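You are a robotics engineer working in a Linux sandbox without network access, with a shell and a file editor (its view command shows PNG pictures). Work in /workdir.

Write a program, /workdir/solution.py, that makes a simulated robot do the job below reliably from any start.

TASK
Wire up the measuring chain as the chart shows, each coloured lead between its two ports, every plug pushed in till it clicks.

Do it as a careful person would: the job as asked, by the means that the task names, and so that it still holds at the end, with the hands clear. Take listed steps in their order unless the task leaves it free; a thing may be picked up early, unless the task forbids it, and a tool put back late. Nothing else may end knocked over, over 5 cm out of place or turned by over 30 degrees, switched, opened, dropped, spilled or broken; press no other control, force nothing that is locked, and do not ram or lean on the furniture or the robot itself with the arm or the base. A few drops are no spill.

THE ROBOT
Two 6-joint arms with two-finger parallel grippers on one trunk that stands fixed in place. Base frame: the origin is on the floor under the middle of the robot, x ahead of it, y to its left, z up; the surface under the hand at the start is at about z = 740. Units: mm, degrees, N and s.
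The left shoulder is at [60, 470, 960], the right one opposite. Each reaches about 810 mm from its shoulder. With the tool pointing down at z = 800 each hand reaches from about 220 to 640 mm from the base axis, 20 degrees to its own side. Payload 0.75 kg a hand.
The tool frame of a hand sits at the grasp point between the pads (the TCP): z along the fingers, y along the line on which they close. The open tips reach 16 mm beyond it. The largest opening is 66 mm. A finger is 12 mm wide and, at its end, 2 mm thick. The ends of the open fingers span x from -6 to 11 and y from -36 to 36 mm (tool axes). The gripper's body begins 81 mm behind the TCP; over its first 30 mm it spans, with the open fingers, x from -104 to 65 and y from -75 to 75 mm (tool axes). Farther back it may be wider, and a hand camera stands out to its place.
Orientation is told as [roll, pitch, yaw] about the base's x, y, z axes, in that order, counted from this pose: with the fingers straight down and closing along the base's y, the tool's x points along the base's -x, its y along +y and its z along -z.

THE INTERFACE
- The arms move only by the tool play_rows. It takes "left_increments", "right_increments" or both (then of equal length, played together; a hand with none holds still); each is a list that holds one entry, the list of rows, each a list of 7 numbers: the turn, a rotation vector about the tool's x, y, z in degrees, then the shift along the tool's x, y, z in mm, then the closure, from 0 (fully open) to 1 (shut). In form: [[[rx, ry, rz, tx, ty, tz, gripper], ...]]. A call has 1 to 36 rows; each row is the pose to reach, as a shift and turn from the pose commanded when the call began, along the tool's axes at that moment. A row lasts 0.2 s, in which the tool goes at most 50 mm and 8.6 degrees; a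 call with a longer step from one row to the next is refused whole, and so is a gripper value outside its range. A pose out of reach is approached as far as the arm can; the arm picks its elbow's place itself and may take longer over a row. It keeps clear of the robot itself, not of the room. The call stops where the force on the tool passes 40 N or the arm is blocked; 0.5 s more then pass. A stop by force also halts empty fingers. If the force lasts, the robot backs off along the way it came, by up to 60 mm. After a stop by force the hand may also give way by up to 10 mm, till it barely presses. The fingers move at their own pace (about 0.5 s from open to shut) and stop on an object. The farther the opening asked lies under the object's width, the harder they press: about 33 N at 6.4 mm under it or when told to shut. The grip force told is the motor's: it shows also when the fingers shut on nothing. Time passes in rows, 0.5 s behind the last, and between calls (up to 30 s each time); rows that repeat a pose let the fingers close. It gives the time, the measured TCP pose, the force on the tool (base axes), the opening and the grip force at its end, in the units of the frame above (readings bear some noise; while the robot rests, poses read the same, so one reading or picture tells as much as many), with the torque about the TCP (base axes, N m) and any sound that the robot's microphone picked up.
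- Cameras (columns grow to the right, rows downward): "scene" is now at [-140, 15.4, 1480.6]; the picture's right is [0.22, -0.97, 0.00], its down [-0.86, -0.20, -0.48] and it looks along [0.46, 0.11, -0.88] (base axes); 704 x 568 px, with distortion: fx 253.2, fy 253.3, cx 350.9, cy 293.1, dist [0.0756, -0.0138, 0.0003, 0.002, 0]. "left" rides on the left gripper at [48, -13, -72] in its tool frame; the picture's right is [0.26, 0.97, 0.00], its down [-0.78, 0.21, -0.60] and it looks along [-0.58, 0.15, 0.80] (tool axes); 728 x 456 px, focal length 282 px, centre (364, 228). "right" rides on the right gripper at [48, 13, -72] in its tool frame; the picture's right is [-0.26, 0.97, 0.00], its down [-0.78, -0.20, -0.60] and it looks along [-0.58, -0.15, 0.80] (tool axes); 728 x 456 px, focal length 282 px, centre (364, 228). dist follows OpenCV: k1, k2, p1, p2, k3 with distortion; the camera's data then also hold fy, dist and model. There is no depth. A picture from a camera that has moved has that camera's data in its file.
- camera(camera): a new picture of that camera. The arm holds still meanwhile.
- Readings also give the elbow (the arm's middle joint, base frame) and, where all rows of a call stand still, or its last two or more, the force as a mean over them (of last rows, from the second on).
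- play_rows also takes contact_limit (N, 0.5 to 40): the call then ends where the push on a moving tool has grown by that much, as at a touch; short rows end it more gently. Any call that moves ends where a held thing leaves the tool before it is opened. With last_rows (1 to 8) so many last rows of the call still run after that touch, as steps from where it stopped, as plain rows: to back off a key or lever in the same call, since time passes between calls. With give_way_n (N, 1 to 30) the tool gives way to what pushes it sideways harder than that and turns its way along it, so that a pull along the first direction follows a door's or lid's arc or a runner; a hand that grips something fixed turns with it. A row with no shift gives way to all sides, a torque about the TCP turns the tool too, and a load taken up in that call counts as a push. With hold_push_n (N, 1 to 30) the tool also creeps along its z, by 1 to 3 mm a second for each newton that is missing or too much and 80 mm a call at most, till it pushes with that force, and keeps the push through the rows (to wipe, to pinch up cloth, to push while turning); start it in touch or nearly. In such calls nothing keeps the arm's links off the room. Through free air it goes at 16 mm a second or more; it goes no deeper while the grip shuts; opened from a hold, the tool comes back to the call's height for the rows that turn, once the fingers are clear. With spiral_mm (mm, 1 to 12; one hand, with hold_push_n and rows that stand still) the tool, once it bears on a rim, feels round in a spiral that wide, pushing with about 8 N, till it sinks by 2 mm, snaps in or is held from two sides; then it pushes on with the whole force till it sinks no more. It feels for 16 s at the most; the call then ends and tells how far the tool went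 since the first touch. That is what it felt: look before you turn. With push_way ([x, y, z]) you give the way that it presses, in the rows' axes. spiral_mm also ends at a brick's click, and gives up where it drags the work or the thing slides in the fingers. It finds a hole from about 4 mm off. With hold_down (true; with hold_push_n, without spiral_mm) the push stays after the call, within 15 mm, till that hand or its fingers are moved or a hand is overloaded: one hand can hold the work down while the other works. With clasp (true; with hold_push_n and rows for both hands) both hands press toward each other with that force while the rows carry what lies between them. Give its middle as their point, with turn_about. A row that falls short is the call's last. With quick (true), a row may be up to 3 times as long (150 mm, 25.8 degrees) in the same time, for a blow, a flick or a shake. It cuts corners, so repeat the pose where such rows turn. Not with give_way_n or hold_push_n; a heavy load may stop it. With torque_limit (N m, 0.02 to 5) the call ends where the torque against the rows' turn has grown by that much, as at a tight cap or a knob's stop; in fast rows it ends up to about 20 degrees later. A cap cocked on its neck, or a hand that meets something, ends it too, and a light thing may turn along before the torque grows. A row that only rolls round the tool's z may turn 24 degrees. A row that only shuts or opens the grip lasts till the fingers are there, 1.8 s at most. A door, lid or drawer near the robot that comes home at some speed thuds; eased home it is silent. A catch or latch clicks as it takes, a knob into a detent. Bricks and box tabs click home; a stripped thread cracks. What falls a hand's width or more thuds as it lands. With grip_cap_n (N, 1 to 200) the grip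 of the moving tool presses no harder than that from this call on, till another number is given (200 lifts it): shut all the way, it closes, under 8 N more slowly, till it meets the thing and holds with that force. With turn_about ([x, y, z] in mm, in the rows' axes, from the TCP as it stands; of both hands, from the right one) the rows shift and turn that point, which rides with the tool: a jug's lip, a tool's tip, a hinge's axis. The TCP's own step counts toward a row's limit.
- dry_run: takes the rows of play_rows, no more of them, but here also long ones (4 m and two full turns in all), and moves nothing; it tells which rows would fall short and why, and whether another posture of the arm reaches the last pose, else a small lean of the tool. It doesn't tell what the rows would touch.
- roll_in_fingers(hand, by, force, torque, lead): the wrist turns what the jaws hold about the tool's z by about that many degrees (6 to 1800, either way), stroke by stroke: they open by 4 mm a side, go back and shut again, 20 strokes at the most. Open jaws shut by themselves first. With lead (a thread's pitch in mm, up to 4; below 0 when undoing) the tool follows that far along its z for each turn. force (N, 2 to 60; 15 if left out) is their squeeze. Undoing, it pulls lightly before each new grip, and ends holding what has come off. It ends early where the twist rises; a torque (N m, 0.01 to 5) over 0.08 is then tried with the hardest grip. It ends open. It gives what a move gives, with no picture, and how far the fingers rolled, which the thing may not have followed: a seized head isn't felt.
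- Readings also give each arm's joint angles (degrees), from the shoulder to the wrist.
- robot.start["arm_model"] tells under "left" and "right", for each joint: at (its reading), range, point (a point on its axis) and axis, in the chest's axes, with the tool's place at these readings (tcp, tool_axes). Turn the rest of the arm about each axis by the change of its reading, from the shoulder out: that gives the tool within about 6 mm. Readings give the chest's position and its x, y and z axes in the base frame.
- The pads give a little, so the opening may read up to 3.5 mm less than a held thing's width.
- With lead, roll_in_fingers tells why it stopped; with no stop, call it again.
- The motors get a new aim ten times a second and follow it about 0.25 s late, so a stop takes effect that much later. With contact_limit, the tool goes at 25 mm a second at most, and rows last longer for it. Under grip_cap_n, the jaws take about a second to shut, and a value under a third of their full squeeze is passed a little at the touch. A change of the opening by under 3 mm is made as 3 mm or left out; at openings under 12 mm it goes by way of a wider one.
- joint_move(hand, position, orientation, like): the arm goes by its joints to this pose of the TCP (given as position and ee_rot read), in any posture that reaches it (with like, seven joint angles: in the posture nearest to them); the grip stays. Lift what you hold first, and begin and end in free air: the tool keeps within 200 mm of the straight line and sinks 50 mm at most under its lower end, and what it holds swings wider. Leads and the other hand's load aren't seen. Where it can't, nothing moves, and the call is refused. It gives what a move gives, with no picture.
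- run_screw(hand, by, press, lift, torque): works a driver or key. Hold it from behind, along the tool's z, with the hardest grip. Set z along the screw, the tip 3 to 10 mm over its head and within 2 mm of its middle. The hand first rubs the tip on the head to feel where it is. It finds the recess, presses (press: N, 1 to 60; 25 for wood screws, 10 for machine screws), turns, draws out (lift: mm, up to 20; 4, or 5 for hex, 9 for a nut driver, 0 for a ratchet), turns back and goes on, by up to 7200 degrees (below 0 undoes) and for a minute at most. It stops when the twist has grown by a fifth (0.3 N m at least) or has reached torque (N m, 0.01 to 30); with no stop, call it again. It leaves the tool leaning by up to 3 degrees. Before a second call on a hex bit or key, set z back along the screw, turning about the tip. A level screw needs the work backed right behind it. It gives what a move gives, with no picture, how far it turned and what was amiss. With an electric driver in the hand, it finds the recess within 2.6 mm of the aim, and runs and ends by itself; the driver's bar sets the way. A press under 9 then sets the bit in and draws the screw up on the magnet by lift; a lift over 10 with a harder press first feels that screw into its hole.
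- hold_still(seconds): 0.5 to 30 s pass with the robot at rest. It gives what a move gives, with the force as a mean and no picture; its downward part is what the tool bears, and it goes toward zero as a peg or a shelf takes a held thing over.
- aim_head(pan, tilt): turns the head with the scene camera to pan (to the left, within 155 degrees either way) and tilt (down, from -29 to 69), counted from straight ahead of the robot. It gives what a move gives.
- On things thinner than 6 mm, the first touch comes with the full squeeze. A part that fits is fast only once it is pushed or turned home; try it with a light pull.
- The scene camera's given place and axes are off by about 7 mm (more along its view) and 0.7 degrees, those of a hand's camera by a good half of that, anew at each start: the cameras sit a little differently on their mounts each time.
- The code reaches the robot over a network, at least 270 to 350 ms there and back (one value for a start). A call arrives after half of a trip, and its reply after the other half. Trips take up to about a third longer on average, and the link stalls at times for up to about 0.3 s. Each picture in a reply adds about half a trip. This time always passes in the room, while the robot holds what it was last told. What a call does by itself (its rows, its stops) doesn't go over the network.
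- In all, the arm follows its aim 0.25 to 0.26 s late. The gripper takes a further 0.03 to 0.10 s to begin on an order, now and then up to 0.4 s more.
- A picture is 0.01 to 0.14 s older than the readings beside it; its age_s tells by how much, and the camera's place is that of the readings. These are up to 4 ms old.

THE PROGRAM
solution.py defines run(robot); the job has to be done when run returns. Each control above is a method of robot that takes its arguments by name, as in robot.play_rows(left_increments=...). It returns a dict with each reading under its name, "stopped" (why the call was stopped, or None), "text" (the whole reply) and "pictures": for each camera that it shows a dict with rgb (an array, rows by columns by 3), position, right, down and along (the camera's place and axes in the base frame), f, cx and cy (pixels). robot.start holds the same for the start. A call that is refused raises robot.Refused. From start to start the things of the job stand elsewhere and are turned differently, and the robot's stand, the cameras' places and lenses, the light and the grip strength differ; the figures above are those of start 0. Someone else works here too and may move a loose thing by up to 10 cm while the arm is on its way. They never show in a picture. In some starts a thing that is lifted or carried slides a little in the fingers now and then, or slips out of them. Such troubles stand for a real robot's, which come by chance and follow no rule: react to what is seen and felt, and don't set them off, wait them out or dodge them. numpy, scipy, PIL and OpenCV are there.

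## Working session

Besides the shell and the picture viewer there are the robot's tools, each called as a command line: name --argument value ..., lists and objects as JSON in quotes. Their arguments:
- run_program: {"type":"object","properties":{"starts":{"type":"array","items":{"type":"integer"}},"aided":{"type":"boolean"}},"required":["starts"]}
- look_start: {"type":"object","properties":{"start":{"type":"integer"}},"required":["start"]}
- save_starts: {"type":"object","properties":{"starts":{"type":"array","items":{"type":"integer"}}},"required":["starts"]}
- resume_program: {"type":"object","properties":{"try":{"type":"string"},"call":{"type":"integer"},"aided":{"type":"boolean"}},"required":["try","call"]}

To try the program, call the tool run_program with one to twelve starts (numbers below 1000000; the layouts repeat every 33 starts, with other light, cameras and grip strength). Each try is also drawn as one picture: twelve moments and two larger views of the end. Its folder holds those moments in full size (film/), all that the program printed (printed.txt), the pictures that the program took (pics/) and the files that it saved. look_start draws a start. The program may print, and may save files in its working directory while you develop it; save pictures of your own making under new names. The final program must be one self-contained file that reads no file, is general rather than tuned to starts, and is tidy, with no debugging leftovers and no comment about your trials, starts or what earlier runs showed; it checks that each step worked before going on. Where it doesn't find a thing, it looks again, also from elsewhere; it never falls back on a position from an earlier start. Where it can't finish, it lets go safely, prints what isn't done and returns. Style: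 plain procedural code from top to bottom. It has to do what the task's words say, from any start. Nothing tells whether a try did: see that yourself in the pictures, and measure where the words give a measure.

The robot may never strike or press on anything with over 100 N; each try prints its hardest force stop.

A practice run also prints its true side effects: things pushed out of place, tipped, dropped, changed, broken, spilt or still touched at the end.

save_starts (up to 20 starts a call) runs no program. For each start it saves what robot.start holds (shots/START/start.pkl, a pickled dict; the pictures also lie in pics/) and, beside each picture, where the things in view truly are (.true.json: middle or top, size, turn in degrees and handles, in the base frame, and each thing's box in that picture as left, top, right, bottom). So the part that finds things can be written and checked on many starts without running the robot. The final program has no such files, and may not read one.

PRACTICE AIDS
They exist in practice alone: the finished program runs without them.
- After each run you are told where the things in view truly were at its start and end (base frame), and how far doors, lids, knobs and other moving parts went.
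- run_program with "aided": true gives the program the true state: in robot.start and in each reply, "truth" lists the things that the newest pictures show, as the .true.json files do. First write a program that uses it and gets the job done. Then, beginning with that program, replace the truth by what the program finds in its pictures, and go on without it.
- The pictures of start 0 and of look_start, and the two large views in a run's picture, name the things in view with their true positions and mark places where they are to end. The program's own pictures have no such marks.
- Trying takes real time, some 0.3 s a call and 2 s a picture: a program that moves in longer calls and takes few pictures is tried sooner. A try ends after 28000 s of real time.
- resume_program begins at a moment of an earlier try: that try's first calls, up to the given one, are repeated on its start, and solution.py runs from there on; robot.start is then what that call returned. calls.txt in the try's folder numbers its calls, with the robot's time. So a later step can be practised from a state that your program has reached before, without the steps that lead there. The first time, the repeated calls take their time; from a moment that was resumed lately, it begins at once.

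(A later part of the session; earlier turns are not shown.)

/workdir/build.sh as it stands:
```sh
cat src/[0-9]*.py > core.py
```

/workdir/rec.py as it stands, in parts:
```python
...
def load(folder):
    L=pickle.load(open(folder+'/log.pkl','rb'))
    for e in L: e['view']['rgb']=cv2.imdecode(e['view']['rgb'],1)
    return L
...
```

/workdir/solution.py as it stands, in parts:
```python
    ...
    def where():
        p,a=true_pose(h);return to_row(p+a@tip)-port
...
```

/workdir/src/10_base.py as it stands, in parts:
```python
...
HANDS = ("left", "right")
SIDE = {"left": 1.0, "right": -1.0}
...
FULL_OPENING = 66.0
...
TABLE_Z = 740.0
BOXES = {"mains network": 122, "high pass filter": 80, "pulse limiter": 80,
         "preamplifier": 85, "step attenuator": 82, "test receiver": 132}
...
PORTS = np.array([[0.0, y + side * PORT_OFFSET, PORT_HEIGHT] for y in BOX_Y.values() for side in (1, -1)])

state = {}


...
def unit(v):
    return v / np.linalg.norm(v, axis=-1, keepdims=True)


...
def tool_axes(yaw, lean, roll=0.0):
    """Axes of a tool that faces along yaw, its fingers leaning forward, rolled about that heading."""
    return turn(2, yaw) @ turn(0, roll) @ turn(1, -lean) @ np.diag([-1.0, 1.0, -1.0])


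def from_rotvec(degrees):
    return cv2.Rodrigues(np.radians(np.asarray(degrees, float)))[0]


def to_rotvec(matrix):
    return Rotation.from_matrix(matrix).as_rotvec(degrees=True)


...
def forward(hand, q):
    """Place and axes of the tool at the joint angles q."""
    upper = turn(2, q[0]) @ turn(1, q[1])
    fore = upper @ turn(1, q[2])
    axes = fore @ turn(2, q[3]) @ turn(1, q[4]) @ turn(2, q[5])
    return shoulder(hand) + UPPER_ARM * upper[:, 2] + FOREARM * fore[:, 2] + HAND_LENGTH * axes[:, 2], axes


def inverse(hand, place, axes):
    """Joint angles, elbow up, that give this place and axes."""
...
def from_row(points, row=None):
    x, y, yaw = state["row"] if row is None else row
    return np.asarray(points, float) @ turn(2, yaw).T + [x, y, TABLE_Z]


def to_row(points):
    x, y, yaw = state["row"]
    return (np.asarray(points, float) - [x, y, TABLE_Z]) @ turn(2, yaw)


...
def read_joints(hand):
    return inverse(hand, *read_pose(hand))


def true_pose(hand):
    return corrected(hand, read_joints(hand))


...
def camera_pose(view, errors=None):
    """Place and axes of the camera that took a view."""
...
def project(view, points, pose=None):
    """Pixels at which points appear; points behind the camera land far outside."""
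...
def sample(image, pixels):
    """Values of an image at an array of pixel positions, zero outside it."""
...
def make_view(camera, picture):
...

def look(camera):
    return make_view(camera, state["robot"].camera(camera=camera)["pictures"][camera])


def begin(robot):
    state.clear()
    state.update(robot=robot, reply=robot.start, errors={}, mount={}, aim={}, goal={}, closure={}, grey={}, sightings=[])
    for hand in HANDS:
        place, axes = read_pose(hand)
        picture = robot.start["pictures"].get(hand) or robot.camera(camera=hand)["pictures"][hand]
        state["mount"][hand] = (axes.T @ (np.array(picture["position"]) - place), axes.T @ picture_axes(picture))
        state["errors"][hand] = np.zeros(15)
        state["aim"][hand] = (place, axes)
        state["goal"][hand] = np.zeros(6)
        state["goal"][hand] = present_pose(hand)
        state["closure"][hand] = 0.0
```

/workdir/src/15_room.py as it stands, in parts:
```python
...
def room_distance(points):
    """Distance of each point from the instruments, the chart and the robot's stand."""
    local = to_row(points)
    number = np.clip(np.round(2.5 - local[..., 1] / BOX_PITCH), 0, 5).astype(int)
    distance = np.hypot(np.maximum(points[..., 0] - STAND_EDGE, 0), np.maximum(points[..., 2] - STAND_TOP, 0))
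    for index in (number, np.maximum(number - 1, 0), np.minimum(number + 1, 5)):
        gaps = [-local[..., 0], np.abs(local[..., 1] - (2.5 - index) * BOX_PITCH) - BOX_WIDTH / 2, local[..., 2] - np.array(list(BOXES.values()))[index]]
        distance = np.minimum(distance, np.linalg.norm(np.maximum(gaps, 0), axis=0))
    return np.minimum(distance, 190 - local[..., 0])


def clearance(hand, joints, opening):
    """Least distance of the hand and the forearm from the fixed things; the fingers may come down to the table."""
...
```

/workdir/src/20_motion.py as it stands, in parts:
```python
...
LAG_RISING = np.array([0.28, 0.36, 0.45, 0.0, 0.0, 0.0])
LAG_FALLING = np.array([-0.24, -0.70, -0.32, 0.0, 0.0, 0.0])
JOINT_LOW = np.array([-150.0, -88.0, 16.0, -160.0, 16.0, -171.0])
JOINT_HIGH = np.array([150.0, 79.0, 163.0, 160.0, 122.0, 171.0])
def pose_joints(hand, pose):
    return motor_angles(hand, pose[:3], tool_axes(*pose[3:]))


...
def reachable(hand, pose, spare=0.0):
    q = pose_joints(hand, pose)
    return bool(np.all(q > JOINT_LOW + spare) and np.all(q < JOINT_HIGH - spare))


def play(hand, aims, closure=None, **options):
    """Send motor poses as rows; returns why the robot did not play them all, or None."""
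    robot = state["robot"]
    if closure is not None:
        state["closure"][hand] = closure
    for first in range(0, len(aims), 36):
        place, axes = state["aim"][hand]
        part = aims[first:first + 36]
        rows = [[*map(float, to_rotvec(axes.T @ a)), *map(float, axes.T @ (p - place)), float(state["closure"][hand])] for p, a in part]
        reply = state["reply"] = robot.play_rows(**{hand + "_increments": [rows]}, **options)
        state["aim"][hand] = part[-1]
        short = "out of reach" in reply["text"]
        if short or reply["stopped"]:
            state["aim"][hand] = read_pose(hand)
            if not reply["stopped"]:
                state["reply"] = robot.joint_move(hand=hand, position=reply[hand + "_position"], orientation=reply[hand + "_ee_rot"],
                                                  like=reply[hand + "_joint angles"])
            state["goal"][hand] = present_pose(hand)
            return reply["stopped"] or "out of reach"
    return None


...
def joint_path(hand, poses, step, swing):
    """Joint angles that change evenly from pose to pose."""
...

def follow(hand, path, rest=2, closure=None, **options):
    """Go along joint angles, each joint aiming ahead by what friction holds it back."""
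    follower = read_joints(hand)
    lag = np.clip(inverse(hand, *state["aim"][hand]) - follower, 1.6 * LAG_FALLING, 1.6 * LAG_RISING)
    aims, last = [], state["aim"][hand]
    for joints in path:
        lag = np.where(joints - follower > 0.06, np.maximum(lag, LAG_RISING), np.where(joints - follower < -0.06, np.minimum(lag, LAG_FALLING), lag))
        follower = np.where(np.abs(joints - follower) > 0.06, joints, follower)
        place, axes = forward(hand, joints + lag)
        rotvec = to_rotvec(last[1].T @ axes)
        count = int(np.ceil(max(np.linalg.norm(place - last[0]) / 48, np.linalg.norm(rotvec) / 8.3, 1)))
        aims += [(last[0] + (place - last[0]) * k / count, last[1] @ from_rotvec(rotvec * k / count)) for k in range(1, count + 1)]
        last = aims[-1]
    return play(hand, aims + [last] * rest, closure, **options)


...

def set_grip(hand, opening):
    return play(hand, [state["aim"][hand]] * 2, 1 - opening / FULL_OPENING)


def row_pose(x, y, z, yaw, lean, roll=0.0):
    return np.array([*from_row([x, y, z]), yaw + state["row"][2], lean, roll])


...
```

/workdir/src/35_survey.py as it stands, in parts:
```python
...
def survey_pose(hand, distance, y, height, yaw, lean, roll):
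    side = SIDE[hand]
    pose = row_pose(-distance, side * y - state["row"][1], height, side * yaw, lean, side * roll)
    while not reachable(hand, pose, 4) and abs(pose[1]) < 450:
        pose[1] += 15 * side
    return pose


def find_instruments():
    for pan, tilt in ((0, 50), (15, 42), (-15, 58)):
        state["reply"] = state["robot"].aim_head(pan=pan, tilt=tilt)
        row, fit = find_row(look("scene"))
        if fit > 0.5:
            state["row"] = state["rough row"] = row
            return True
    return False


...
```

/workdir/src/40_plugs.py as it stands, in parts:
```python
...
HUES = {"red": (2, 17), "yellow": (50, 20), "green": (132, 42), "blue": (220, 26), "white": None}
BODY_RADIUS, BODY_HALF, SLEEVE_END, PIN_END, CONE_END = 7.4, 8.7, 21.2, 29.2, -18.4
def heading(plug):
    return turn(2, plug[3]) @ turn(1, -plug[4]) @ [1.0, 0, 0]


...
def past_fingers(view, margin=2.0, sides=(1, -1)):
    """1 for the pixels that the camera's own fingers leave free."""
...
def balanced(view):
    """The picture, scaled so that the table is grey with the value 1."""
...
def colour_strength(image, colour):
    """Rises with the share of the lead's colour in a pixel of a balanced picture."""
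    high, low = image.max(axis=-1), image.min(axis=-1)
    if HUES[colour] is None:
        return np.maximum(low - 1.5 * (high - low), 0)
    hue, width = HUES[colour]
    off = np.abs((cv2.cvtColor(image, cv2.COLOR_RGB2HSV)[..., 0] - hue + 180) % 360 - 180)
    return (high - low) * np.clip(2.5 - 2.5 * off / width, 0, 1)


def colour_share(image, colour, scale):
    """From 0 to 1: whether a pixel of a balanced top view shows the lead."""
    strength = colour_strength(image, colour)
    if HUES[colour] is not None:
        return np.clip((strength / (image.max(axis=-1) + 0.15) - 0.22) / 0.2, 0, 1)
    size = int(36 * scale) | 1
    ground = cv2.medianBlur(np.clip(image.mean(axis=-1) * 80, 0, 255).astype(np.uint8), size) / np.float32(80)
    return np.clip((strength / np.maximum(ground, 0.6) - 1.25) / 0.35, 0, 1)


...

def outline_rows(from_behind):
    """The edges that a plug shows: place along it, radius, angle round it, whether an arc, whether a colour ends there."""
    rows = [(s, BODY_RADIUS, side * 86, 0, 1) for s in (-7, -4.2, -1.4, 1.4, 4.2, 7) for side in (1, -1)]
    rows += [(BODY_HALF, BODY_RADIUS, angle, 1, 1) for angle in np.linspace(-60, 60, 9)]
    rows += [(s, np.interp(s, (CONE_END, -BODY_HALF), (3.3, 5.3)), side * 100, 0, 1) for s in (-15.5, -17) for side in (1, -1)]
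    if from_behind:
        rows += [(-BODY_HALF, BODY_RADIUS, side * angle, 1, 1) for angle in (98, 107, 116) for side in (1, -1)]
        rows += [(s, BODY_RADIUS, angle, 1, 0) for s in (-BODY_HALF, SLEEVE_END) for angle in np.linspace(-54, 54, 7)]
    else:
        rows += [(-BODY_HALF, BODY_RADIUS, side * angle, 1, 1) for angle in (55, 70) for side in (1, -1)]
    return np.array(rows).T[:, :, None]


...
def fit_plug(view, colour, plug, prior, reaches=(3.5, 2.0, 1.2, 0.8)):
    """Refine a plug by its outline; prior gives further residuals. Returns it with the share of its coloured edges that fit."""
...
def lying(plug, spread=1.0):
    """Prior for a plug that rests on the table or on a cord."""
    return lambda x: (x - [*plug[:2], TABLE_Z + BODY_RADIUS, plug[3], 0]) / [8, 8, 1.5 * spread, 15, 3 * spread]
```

```bash
cd /workdir; grep -v '^\.\.\.' runs/017_start0/printed.txt | cut -c1-250 | head -50; ls -l --time-style=full-iso runs/012_start0 runs/007_start0 runs/007_start10 runs/007_start22 runs/007_start24| grep -E 'solution|printed|film.png'; python3 -c "
import json;d=json.load(open('shots/0/pics/000_scene.true.json'));print(json.dumps(d)[:1500])"
```

```text
[ 0.36 -0.02 -0.03  0.17 -0.01 -0.  ] [3.55 2.14 0.55]
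slow
   # 90 play_rows ['stopped in row 24 (left hand): the arm was blocked; the commanded pose is now the measured one']
  -> [ 7.73  0.04 -1.49] [-1.5, 0.4, 1.4] 213.0
medium
   # 92 play_rows ['stopped in row 10 (left hand): the arm was blocked; the commanded pose is now the measured one']
  -> [ 7.82 -0.15 -1.53] [0.6, 0.2, 1.6] 218.7
steps
10 [ 8.03  0.36 -1.75] [-9.1, -2.0, -2.3]
13 [ 8.12  0.49 -1.93] [-12.4, 0.5, -2.1]
16 [ 8.23  0.65 -2.01] [-17.0, 1.9, -0.7]
19 [ 8.41  0.69 -2.14] [-14.3, -7.1, -0.3]
   # 98 play_rows ['stopped in row 4 (left hand): the arm was blocked; the commanded pose is now the measured one']
22 [ 8.04 -0.31 -1.34] [1.8, -2.0, 1.2]
  -> [ 8.04 -0.31 -1.34] [1.8, -2.0, 1.2] 230.1
hold
   # 100 play_rows ['stopped in row 6 (left hand): the force on the tool passed its limit at 40 N (the readings are from after the stop); the commanded pose is now the measured one']
  -> [12.72 -0.46 -4.43] [3.7, -8.2, 2.5] 235.1
-rw-r--r-- 1 agent agent  1214444 1970-01-01 00:00:00.000000000 +0000 film.png
-rw-r--r-- 1 agent agent      434 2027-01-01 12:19:10.222304359 +0000 printed.txt
-rw-r--r-- 1 agent agent      927 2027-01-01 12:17:34.570661208 +0000 solution.py
-rw-r--r-- 1 agent agent  1210979 1970-01-01 00:00:00.000000000 +0000 film.png
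-rw-r--r-- 1 agent agent      435 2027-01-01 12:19:04.666304596 +0000 printed.txt
-rw-r--r-- 1 agent agent      927 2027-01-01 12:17:34.970260993 +0000 solution.py
-rw-r--r-- 1 agent agent  1125035 1970-01-01 00:00:00.000000000 +0000 film.png
-rw-r--r-- 1 agent agent      441 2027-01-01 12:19:11.622304299 +0000 printed.txt
-rw-r--r-- 1 agent agent      927 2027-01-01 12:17:34.648540435 +0000 solution.py
-rw-r--r-- 1 agent agent  1285989 1970-01-01 00:00:00.000000000 +0000 film.png
-rw-r--r-- 1 agent agent      434 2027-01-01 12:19:08.870304417 +0000 printed.txt
-rw-r--r-- 1 agent agent      927 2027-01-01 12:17:35.087746479 +0000 solution.py
-rw-r--r-- 1 agent agent  1222011 1970-01-01 00:00:00.000000000 +0000 film.png
-rw-r--r-- 1 agent agent     6191 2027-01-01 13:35:01.991861024 +0000 printed.txt
-rw-r--r-- 1 agent agent     3299 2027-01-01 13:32:26.205570083 +0000 solution.py
{"time_s": 0.0, "things": [{"name": "red coaxial lead", "centre": [231.0, 223.0, 743.0], "corners": [[219.0, 138.0, 743.0], [259.0, 143.0, 742.0], [239.0, 327.0, 747.0], [196.0, 321.0, 747.0]], "top_z": 747.0, "box": [285, 283, 342, 300]}, {"name": "red coaxial plug", "centre": [236.0, 349.0, 747.0], "size": [15.0, 15.0, 50.0], "yaw": 98.0, "tilt": 90, "foot_top_z": [740.0, 755.0], "box": [271, 281, 285, 286]}, {"name": "yellow coaxial lead", "centre": [303.0, -257.0, 743.0], "corners": [[302.0, -331.0, 743.0], [345.0, -316.0, 743.0], [297.0, -165.0, 747.0], [254.0, -178.0, 747.0]], "top_z": 747.0, "box": [436, 292, 490, 313]}, {"name": "yellow coaxial plug", "centre": [247.0, -156.0, 747.0], "size": [15.0, 15.0, 50.0], "yaw": 48.0, "tilt": 90, "foot_top_z": [740.0, 755.0], "box": [423, 308, 439, 313]}, {"name": "yellow coaxial plug", "centre": [290.0, -144.0, 747.0], "size": [15.0, 15.0, 50.0],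 "yaw": -174.0, "tilt": 90, "foot_top_z": [740.0, 755.0], "box": [420, 295, 436, 301]}, {"name": "green coaxial lead", "centre": [397.0, 210.0, 743.0], "corners": [[377.0, 98.0, 743.0], [417.0, 99.0, 743.0], [418.0, 344.0, 747.0], [374.0, 343.0, 747.0]], "top_z": 747.0, "box": [294, 242, 364, 268]}, {"name": "green coaxial plug", "centre": [374.0, 365.0, 747.0], "size": [15.0, 15.0, 50.0], "yaw": 169.0, "tilt": 90, "foot_top_z": [740.0, 755.0], "box": [280, 248, 294, 253]}, {"name": "green coaxial plug", "centre": [418.0, 367.0, 747.0], "size": [15.0, 15.0, 50.0], "yaw": 83.0, "tilt": 
```

```bash
cd /workdir; python3 - <<'E'
s=open('src/10_base.py').read()
s=s.replace('''state = {}
''','''# The chart: each lead runs from one instrument's OUTPUT (its right port) to another's INPUT (its left port).
CHART = {"red": ("mains network", "pulse limiter"), "yellow": ("pulse limiter", "high pass filter"),
         "green": ("high pass filter", "step attenuator"), "blue": ("step attenuator", "preamplifier"),
         "white": ("preamplifier", "test receiver")}
LEAD_PORTS = {colour: sorted([2 * list(BOXES).index(source) + 1, 2 * list(BOXES).index(sink)]) for colour, (source, sink) in CHART.items()}

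state = {}
''')
s=s.replace('''def look(camera):
    return make_view(camera, state["robot"].camera(camera=camera)["pictures"][camera])
''','''def call(control, **arguments):
    """Use one of the robot's controls, keep its readings and count the clicks that it heard."""
    reply = getattr(state["robot"], control)(**arguments)
    if "left_position" in reply:
        state["reply"] = reply
    state["clicks"] += any(word in str(reply.get("heard")) for word in ("snap", "click"))
    return reply


def look(camera):
    return make_view(camera, call("camera", camera=camera)["pictures"][camera])
''')
s=s.replace("closure={}, grey={}, sightings=[])","closure={}, grey={}, sightings=[],\n                 clicks=0, seated=set(), doubtful=set(), failures=[], meant={})")
s=s.replace('robot.camera(camera=hand)["pictures"][hand]','call("camera", camera=hand)["pictures"][hand]')
open('src/10_base.py','w').write(s)

s=open('src/20_motion.py').read()
s=s.replace('''    robot = state["robot"]
    if closure''','''    if closure''')
s=s.replace('''reply = state["reply"] = robot.play_rows(**{hand + "_increments": [rows]}, **options)''','''reply = call("play_rows", **{hand + "_increments": [rows]}, **options)''')
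s=s.replace('''                state["reply"] = robot.joint_move(hand=hand, position=reply[hand + "_position"], orientation=reply[hand + "_ee_rot"],
                                                  like=reply[hand + "_joint angles"])''','''                call("joint_move", hand=hand, position=reply[hand + "_position"], orientation=reply[hand + "_ee_rot"], like=reply[hand + "_joint angles"])''')
a=s.index("def follow(");b=s.index("def set_grip(")
s=s[:a]+'''def play_joints(hand, path, rest=2, closure=None, **options):
    """Send joint angles as aims, with rows in between where a step is too long for one."""
    aims = [state["aim"][hand]]
    for joints in path:
        (start, start_axes), (place, axes) = aims[-1], forward(hand, joints)
        rotvec = to_rotvec(start_axes.T @ axes)
        count = int(np.ceil(max(np.linalg.norm(place - start) / 48, np.linalg.norm(rotvec) / 8.3, 1)))
        aims += [(start + (place - start) * k / count, start_axes @ from_rotvec(rotvec * k / count)) for k in range(1, count + 1)]
    return play(hand, aims[1:] + aims[-1:] * rest, closure, **options)


def aimed_joints(hand):
    return inverse(hand, *state["aim"][hand])


def follow(hand, path, **options):
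    """Go along joint angles, each joint aiming ahead by what friction holds it back."""
    follower = read_joints(hand)
    lag = np.clip(aimed_joints(hand) - follower, 1.6 * LAG_FALLING, 1.6 * LAG_RISING)
    aims = []
    for joints in path:
        lag = np.where(joints - follower > 0.06, np.maximum(lag, LAG_RISING), np.where(joints - follower < -0.06, np.minimum(lag, LAG_FALLING), lag))
        follower = np.where(np.abs(joints - follower) > 0.06, joints, follower)
        aims.append(joints + lag)
    return play_joints(hand, aims, **options)


def move(hand, *poses, step=30.0, swing=7.0, route=straight_path, **options):
    poses = [state["goal"][hand]] + [np.array(pose, float) for pose in poses]
    state["goal"][hand] = poses[-1]
    return follow(hand, route(hand, poses, step, swing), **options)


def run_in(hand, start, end, point, tolerance):
    """Run from start to end until a point of the tool arrives on that line; returns how far the joints have to aim ahead."""
    first, last = pose_joints(hand, start), pose_joints(hand, end)
    way = unit(end[:3] - start[:3])
    lag = np.where(last > first, LAG_RISING, LAG_FALLING)
    slack = np.where(last > first, LAG_FALLING, LAG_RISING) - lag
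    state["goal"][hand] = end
    for _ in range(4):
        back = np.linspace(aimed_joints(hand), first + lag + slack, 5)[1:]
        if play_joints(hand, [*back, back[-1], *(np.linspace(first, last, 7)[1:] + lag)]):
            return None
        place, axes = true_pose(hand)
        miss = place + axes @ point - end[:3] - tool_axes(*end[3:]) @ point
        lag = lag + 0.7 * (last - read_joints(hand))
        if np.linalg.norm(np.cross(miss, way)) < tolerance and abs(miss @ way) < 2:
            break
    return lag


def is_clear(hand, poses, opening, margin, route=straight_path):
    """Whether the arm can go through the poses in one posture, keeping that margin from the fixed things."""
    if not all(reachable(hand, pose, 2) for pose in poses):
        return False
    path = np.array([pose_joints(hand, poses[0])] + route(hand, poses, 25, 10))
    if np.any(path < JOINT_LOW) or np.any(path > JOINT_HIGH) or np.abs(np.diff(path, axis=0)).max() > 30:
        return False
    return all(clearance(hand, joints, opening) > margin for joints in path)


def raised(pose, height):
    return pose + [0, 0, height, 0, 0, 0]


def travel(hand, pose, **options):
    """Take the empty hand to a pose well above the table, if need be by way of a higher one."""
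    start = state["goal"][hand]
    ways = [[pose]] + [[row_pose(-170, y * SIDE[hand] - state["row"][1], 230, yaw, 10), pose] for y in (200, 350) for yaw in (0, pose[3])]
    for margin in (25, 10, 0):
        for way in ways:
            low = min(forward(hand, joints)[0][2] for joints in joint_path(hand, [start] + way, 40, 15))
            if low > min(start[2], pose[2]) - 30 and is_clear(hand, [start] + way, FULL_OPENING / 2, margin, joint_path):
                return move(hand, *way, route=joint_path, step=40, **options)
    return move(hand, *ways[1], route=joint_path, **options)


'''+s[b:]
open('src/20_motion.py','w').write(s)

s=open('src/35_survey.py').read()
s=s.replace('''state["reply"] = state["robot"].aim_head(pan=pan, tilt=tilt)''','''call("aim_head", pan=pan, tilt=tilt)''')
open('src/35_survey.py','w').write(s)

s=open('src/15_room.py').read()
s=s.replace('''    return np.minimum(distance, 190 - local[..., 0])
''','''    for port in state["seated"]:
        offset = local - PORTS[port]
        offset[..., 0] = np.minimum(offset[..., 0] + 42, 0)
        distance = np.minimum(distance, np.linalg.norm(offset, axis=-1) - 8)
    return np.minimum(distance, 190 - local[..., 0])
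''').replace("from the instruments, the chart and","from the instruments, the plugs in them, the chart and")
open('src/15_room.py','w').write(s)

s=open('src/40_plugs.py').read()
a=s.index("def colour_share(");b=s.index("def outline_rows(")
s=s[:a]+'''def colour_share(top, colour):
    """From 0 to 1: whether a pixel of a top view shows the lead."""
    image = top["image"]
    strength = colour_strength(image, colour)
    if HUES[colour] is not None:
        share = (strength / (top["brightness"] + 0.15) - 0.22) / 0.2
    else:
        ground = cv2.medianBlur(np.clip(np.where(top["valid"], top["brightness"], 1) * 80, 0, 255).astype(np.uint8), 37) / np.float32(80)
        share = (strength / np.maximum(ground, 0.6) - 1.25) / 0.35
    return (np.clip(share, 0, 1) * top["valid"]).astype(np.float32)


def top_view(view, corner, size, height=BODY_RADIUS):
    """A view laid flat over the table at 1 mm a pixel: balanced colours, where they are valid and how far they were from the camera."""
    x, y = np.meshgrid(np.arange(size[0]) + corner[0], np.arange(size[1]) + corner[1])
    points = np.dstack([x, y, 0 * x + TABLE_Z + height])
    pixels = project(view, points)
    sight = points - camera_pose(view)[0]
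    distance = np.linalg.norm(sight, axis=-1)
    valid = (sample(past_fingers(view), pixels) > 0.99) & (-sight[..., 2] > 0.5 * distance) & (to_row(points)[..., 0] < -height)
    image = sample(balanced(view), pixels)
    return {"corner": np.array(corner, float), "image": image, "brightness": cv2.max(cv2.max(image[..., 0], image[..., 1]), image[..., 2]),
            "valid": valid, "distance": np.where(valid, distance, np.inf)}


def plug_templates(yaw):
    """Weights on a top view: for the colour of body and cone and its lack round them, and for the sleeve's place."""
    x, y = np.meshgrid(np.arange(-30.0, 31), np.arange(-30.0, 31))
    along = x * np.cos(np.radians(yaw)) + y * np.sin(np.radians(yaw))
    aside = np.abs(y * np.cos(np.radians(yaw)) - x * np.sin(np.radians(yaw)))
    body, cone, flanks, sleeve = [(part / part.sum()).astype(np.float32) for part in (
        (np.abs(along) < 7.5) & (aside < 6.5), (along < -9) & (along > -25) & (aside < 2.5),
        ((np.abs(along) < 10) & (aside > 10.5) & (aside < 14)) | ((along < -14) & (along > -25) & (aside > 7.5) & (aside < 12)),
        (along > 12.5) & (along < 25) & (aside < 7))]
    return body + 0.5 * cone - 0.6 * flanks - 0.5 * sleeve, sleeve


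PLUG_TEMPLATES = {yaw: plug_templates(yaw) for yaw in range(0, 360, 10)}


def spot_plugs(top, share):
    """Places where a lead's share of a top view has the shape of a plug, as (score, plug), best first."""
    seen = top["valid"].astype(np.float32)
    thick = cv2.blur(share, (11, 11)) * (cv2.blur(seen, (21, 21)) > 0.85)
    share, seen = np.pad(share, 40), np.pad(seen, 40)
    found = []
    while thick.max() > 0.78 and len(found) < 8:
        i, j = np.unravel_index(thick.argmax(), thick.shape)
        cv2.circle(thick, (int(j), int(i)), 13, 0, -1)
        scores = np.array([cv2.matchTemplate(share[i:i + 81, j:j + 81], shape, cv2.TM_CCORR) - 0.7
                           + 0.2 * cv2.matchTemplate(seen[i:i + 81, j:j + 81], sleeve, cv2.TM_CCORR) for shape, sleeve in PLUG_TEMPLATES.values()])
        number, k, m = np.unravel_index(scores.argmax(), scores.shape)
        found.append((float(scores.max()), np.array([*(top["corner"] + [j + m - 10, i + k - 10]), TABLE_Z + BODY_RADIUS, list(PLUG_TEMPLATES)[number], 0])))
    return distinct([item for item in found if item[0] > 0.5])


def distinct(found):
    """Of (score, plug) pairs, the best at each place."""
    kept = []
    for score, plug in sorted(found, key=lambda item: -item[0]):
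        if all(np.linalg.norm(plug[:2] - other[:2]) > 13 for _, other in kept):
            kept.append((score, plug))
    return kept


'''+s[b:]
s=s.replace('''    high, low = image.max(axis=-1), image.min(axis=-1)
''','''    red, green, blue = cv2.split(image)
    high, low = np.maximum(np.maximum(red, green), blue), np.minimum(np.minimum(red, green), blue)
''')
open('src/40_plugs.py','w').write(s)
E
cat > src/45_table.py <<'E'
# ---------------------------------------------------------------- mapping the table

SCAN_VIEWS = [(155, 70, 240, -20, 2, -4), (220, 243, 318, -15, -2, -4), (110, 413, 281, 4, -3, 6)]
MAP_SIZE = (290, 1140)


def seated_plug(port):
    return np.array([*from_row(PORTS[port] - [SLEEVE_END, 0, 0]), state["row"][2], 0.0])


def open_ports(colour):
    return [port for port in LEAD_PORTS[colour] if port not in state["seated"]]


def loose_plugs(view, top, share, colour):
    """The plugs of a colour that lie on the table in a view, as (score, plug)."""
    eye = camera_pose(view)[0]
    found = []
    for score, plug in spot_plugs(top, share):
        in_port = any(np.linalg.norm(np.cross(seated_plug(port)[:3] - eye, unit(plug[:3] - eye))) < 14
                      for port in LEAD_PORTS[colour] if port in state["seated"] | state["doubtful"])
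        if not in_port:
            plug, fit = fit_plug(view, colour, plug, lying(plug), (3.0, 1.5))
            found.append((score + fit - np.linalg.norm(plug[:3] - eye) / 3000, plug))
    return found


def map_table(views):
    """Where each lead lies, and its loose plugs, best first."""
    corner = state["row"][:2] - [MAP_SIZE[0] - 8, MAP_SIZE[1] / 2]
    nearest = np.full(MAP_SIZE[::-1], np.inf)
    shares = {colour: np.zeros(MAP_SIZE[::-1], np.float32) for colour in CHART}
    found = {colour: [] for colour in CHART}
    for view in views:
        middle = int(np.clip(camera_pose(view)[0][1] - corner[1], 300, MAP_SIZE[1] - 300))
        rows = slice(middle - 300, middle + 300)
        top = top_view(view, corner + [0, rows.start], (MAP_SIZE[0], 600))
        better = top["distance"] < nearest[rows]
        nearest[rows][better] = top["distance"][better]
        for colour in CHART:
            share = colour_share(top, colour)
            shares[colour][rows][better] = share[better]
            if open_ports(colour):
                found[colour] += loose_plugs(view, top, share, colour)
    plugs = {colour: [(score, plug) for score, plug in distinct(found[colour]) if score > 1.25][:2] for colour in CHART}
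    sleeves = np.zeros(MAP_SIZE[::-1], np.float32)
    for _, plug in sum(plugs.values(), []):
        ends = [tuple(np.round(plug[:2] + s * heading(plug)[:2] - corner).astype(int).tolist()) for s in (BODY_HALF, SLEEVE_END - 4)]
        cv2.line(sleeves, *ends, 1.0, 14)
    taken = np.max([sleeves, *shares.values()], axis=0)
    return {"corner": corner, "shares": shares, "plugs": plugs, "taken": taken, "views": views,
            "space": cv2.distanceTransform((cv2.blur(taken, (3, 3)) < 0.6).astype(np.uint8), cv2.DIST_L2, 3)}


def on_map(table, image, points):
    return sample(image, np.asarray(points)[..., :2] - table["corner"])


def scan():
    """Picture the whole table with both hands, which end out of each other's way."""
    views = []
    for hand in sorted(HANDS, key=lambda hand: state["goal"][hand][1] * SIDE[hand]):
        for numbers in SCAN_VIEWS:
            travel(hand, survey_pose(hand, *numbers), closure=0.0, rest=3)
            views.append(look(hand))
    return views


def trace_cord(table, colour, start, yaw, length):
    """Points [x, y, z, yaw, 0] along a cord, 6 mm apart, from a place and a direction on it."""
    share = cv2.GaussianBlur(table["shares"][colour], (0, 0), 1.5)
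    points, place, lost = [], np.array(start[:2]), 0
    while len(points) * 6 < length and lost < 4:
        yaws = yaw + np.arange(-36.0, 37, 4)
        ways = np.stack([np.cos(np.radians(yaws)), np.sin(np.radians(yaws))], axis=1)
        score = on_map(table, share, place + ways[:, None] * np.array([6.0, 10, 14])[:, None]).mean(axis=1) - 0.004 * np.abs(yaws - yaw)
        best = score.argmax()
        lost = 0 if score[best] > 0.3 else lost + 1
        yaw, place = yaws[best], place + 6 * ways[best]
        points.append(np.array([*place, TABLE_Z + CORD_RADIUS, yaw, 0.0]))
    return points[:len(points) - lost]


E
sed -i 's/^BODY_RADIUS, BODY_HALF, SLEEVE_END, PIN_END, CONE_END = .*/BODY_RADIUS, BODY_HALF, SLEEVE_END, PIN_END, CONE_END, CORD_RADIUS = 7.4, 8.7, 21.2, 29.2, -18.4, 3.0/' src/40_plugs.py
cat > rec.py <<'E'
# development recorder: keeps every view (without pixels) with the calibration and the truth
import pickle,copy,cv2,numpy as np,time,glob,os
cv2.setNumThreads(1)
def snap(state): return copy.deepcopy({k:x for k,x in state.items() if k not in('robot','reply','sightings')})
def install(core,robot):
    np.set_printoptions(suppress=True,linewidth=190,precision=1)
    look=core['look'];state=core['state'];last={};f=open('log.pk','wb');g=open('moves.pk','wb')
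    class R:
        Refused=robot.Refused;start=robot.start;n=0
        def __getattr__(s,k):
            def fn(**kw):
                r=getattr(robot,k)(**kw);R.n+=1
                if 'truth' in r: last['truth']=r['truth']
                if k not in('camera','dry_run'):
                    x=[l[:110] for l in r['text'].split('\n') if not l.startswith(('right_','left_','chest','head','time','left joints','right joints','stops so far'))]
                    if x or k=='joint_move': print('   #',R.n,k,x)
                return r
            return fn
    def look2(c):
        v=look(c);w={k:x for k,x in v.items() if k!='rgb'}
        pickle.dump(dict(view=w,call=R.n,tag=last.get('tag'),truth=last.get('truth'),reply={k:x for k,x in state['reply'].items() if k not in('pictures','truth')},state=snap(state)),f);f.flush()
        return v
    core['look']=look2
    play=core['play']
    def play2(hand,aims,*a,**k):
        r=play(hand,aims,*a,**k)
        pickle.dump(dict(hand=hand,call=R.n,tag=last.get('tag'),aim=core['inverse'](hand,*state['aim'][hand]),q=core['read_joints'](hand),goal=state['goal'][hand].copy(),stop=r,errors=state['errors'][hand].copy(),
            reply={k:x for k,x in state['reply'].items() if k.startswith(hand+'_') or k in('time','heard')}),g);g.flush()
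        return r
    core['play']=play2
    return R(),last
def items(name):
    f=open(name,'rb');L=[]
    while True:
        try:L.append(pickle.load(f))
        except EOFError:return L
def load(folder):
    if os.path.exists(folder+'/log.pkl'):
        L=pickle.load(open(folder+'/log.pkl','rb'))
        for e in L: e['view']['rgb']=cv2.imdecode(e['view']['rgb'],1)
        return L
    return items(folder+'/log.pk')
def resume(core,robot,folder,call,base=None):
    e=[e for e in load('/workdir/runs/'+folder) if e['call']==call][0]
    type(robot).n=base or call;st=core['state'];st.clear();st.update(e['state']);st.update(robot=robot,reply=e['reply'],sightings=[]);return e
E
sh build.sh; ls runs/012_start0/pics | head -20;  ls runs/015_start0/pics | head; python3 - <<'E'
import rec,cv2,numpy as np,glob
L=rec.load('runs/012_start0');print([e['call'] for e in L][:8])
for f in sorted(glob.glob('runs/012_start0/pics/*left.*g'))[:4]:
    im=cv2.imread(f)[...,::-1].astype(int);print(f,[np.abs(im-e['view']['rgb']).mean().round(2) for e in L[1:5]])
E
```

```text
000_left.json
000_left.png
000_right.json
000_right.png
000_scene.json
000_scene.png
005_scene.json
005_scene.png
008_left.json
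008_left.png
010_left.json
010_left.png
013_left.json
013_left.png
016_left.json
016_left.png
018_left.json
018_left.png
021_left.json
021_left.png
072_left.json
072_left.png
085_left.json
085_left.png
087_left.json
087_left.png
090_left.json
090_left.png
092_left.json
092_left.png
[4, 6, 8, 10, 12, 14, 16, 18]
runs/012_start0/pics/000_left.png [np.float64(38.58), np.float64(41.41), np.float64(41.52), np.float64(55.59)]
runs/012_start0/pics/008_left.png [np.float64(0.0), np.float64(26.09), np.float64(25.9), np.float64(45.7)]
runs/012_start0/pics/010_left.png [np.float64(26.09), np.float64(0.0), np.float64(28.66), np.float64(42.92)]
runs/012_start0/pics/013_left.png [np.float64(25.9), np.float64(28.66), np.float64(0.0), np.float64(41.7)]
```

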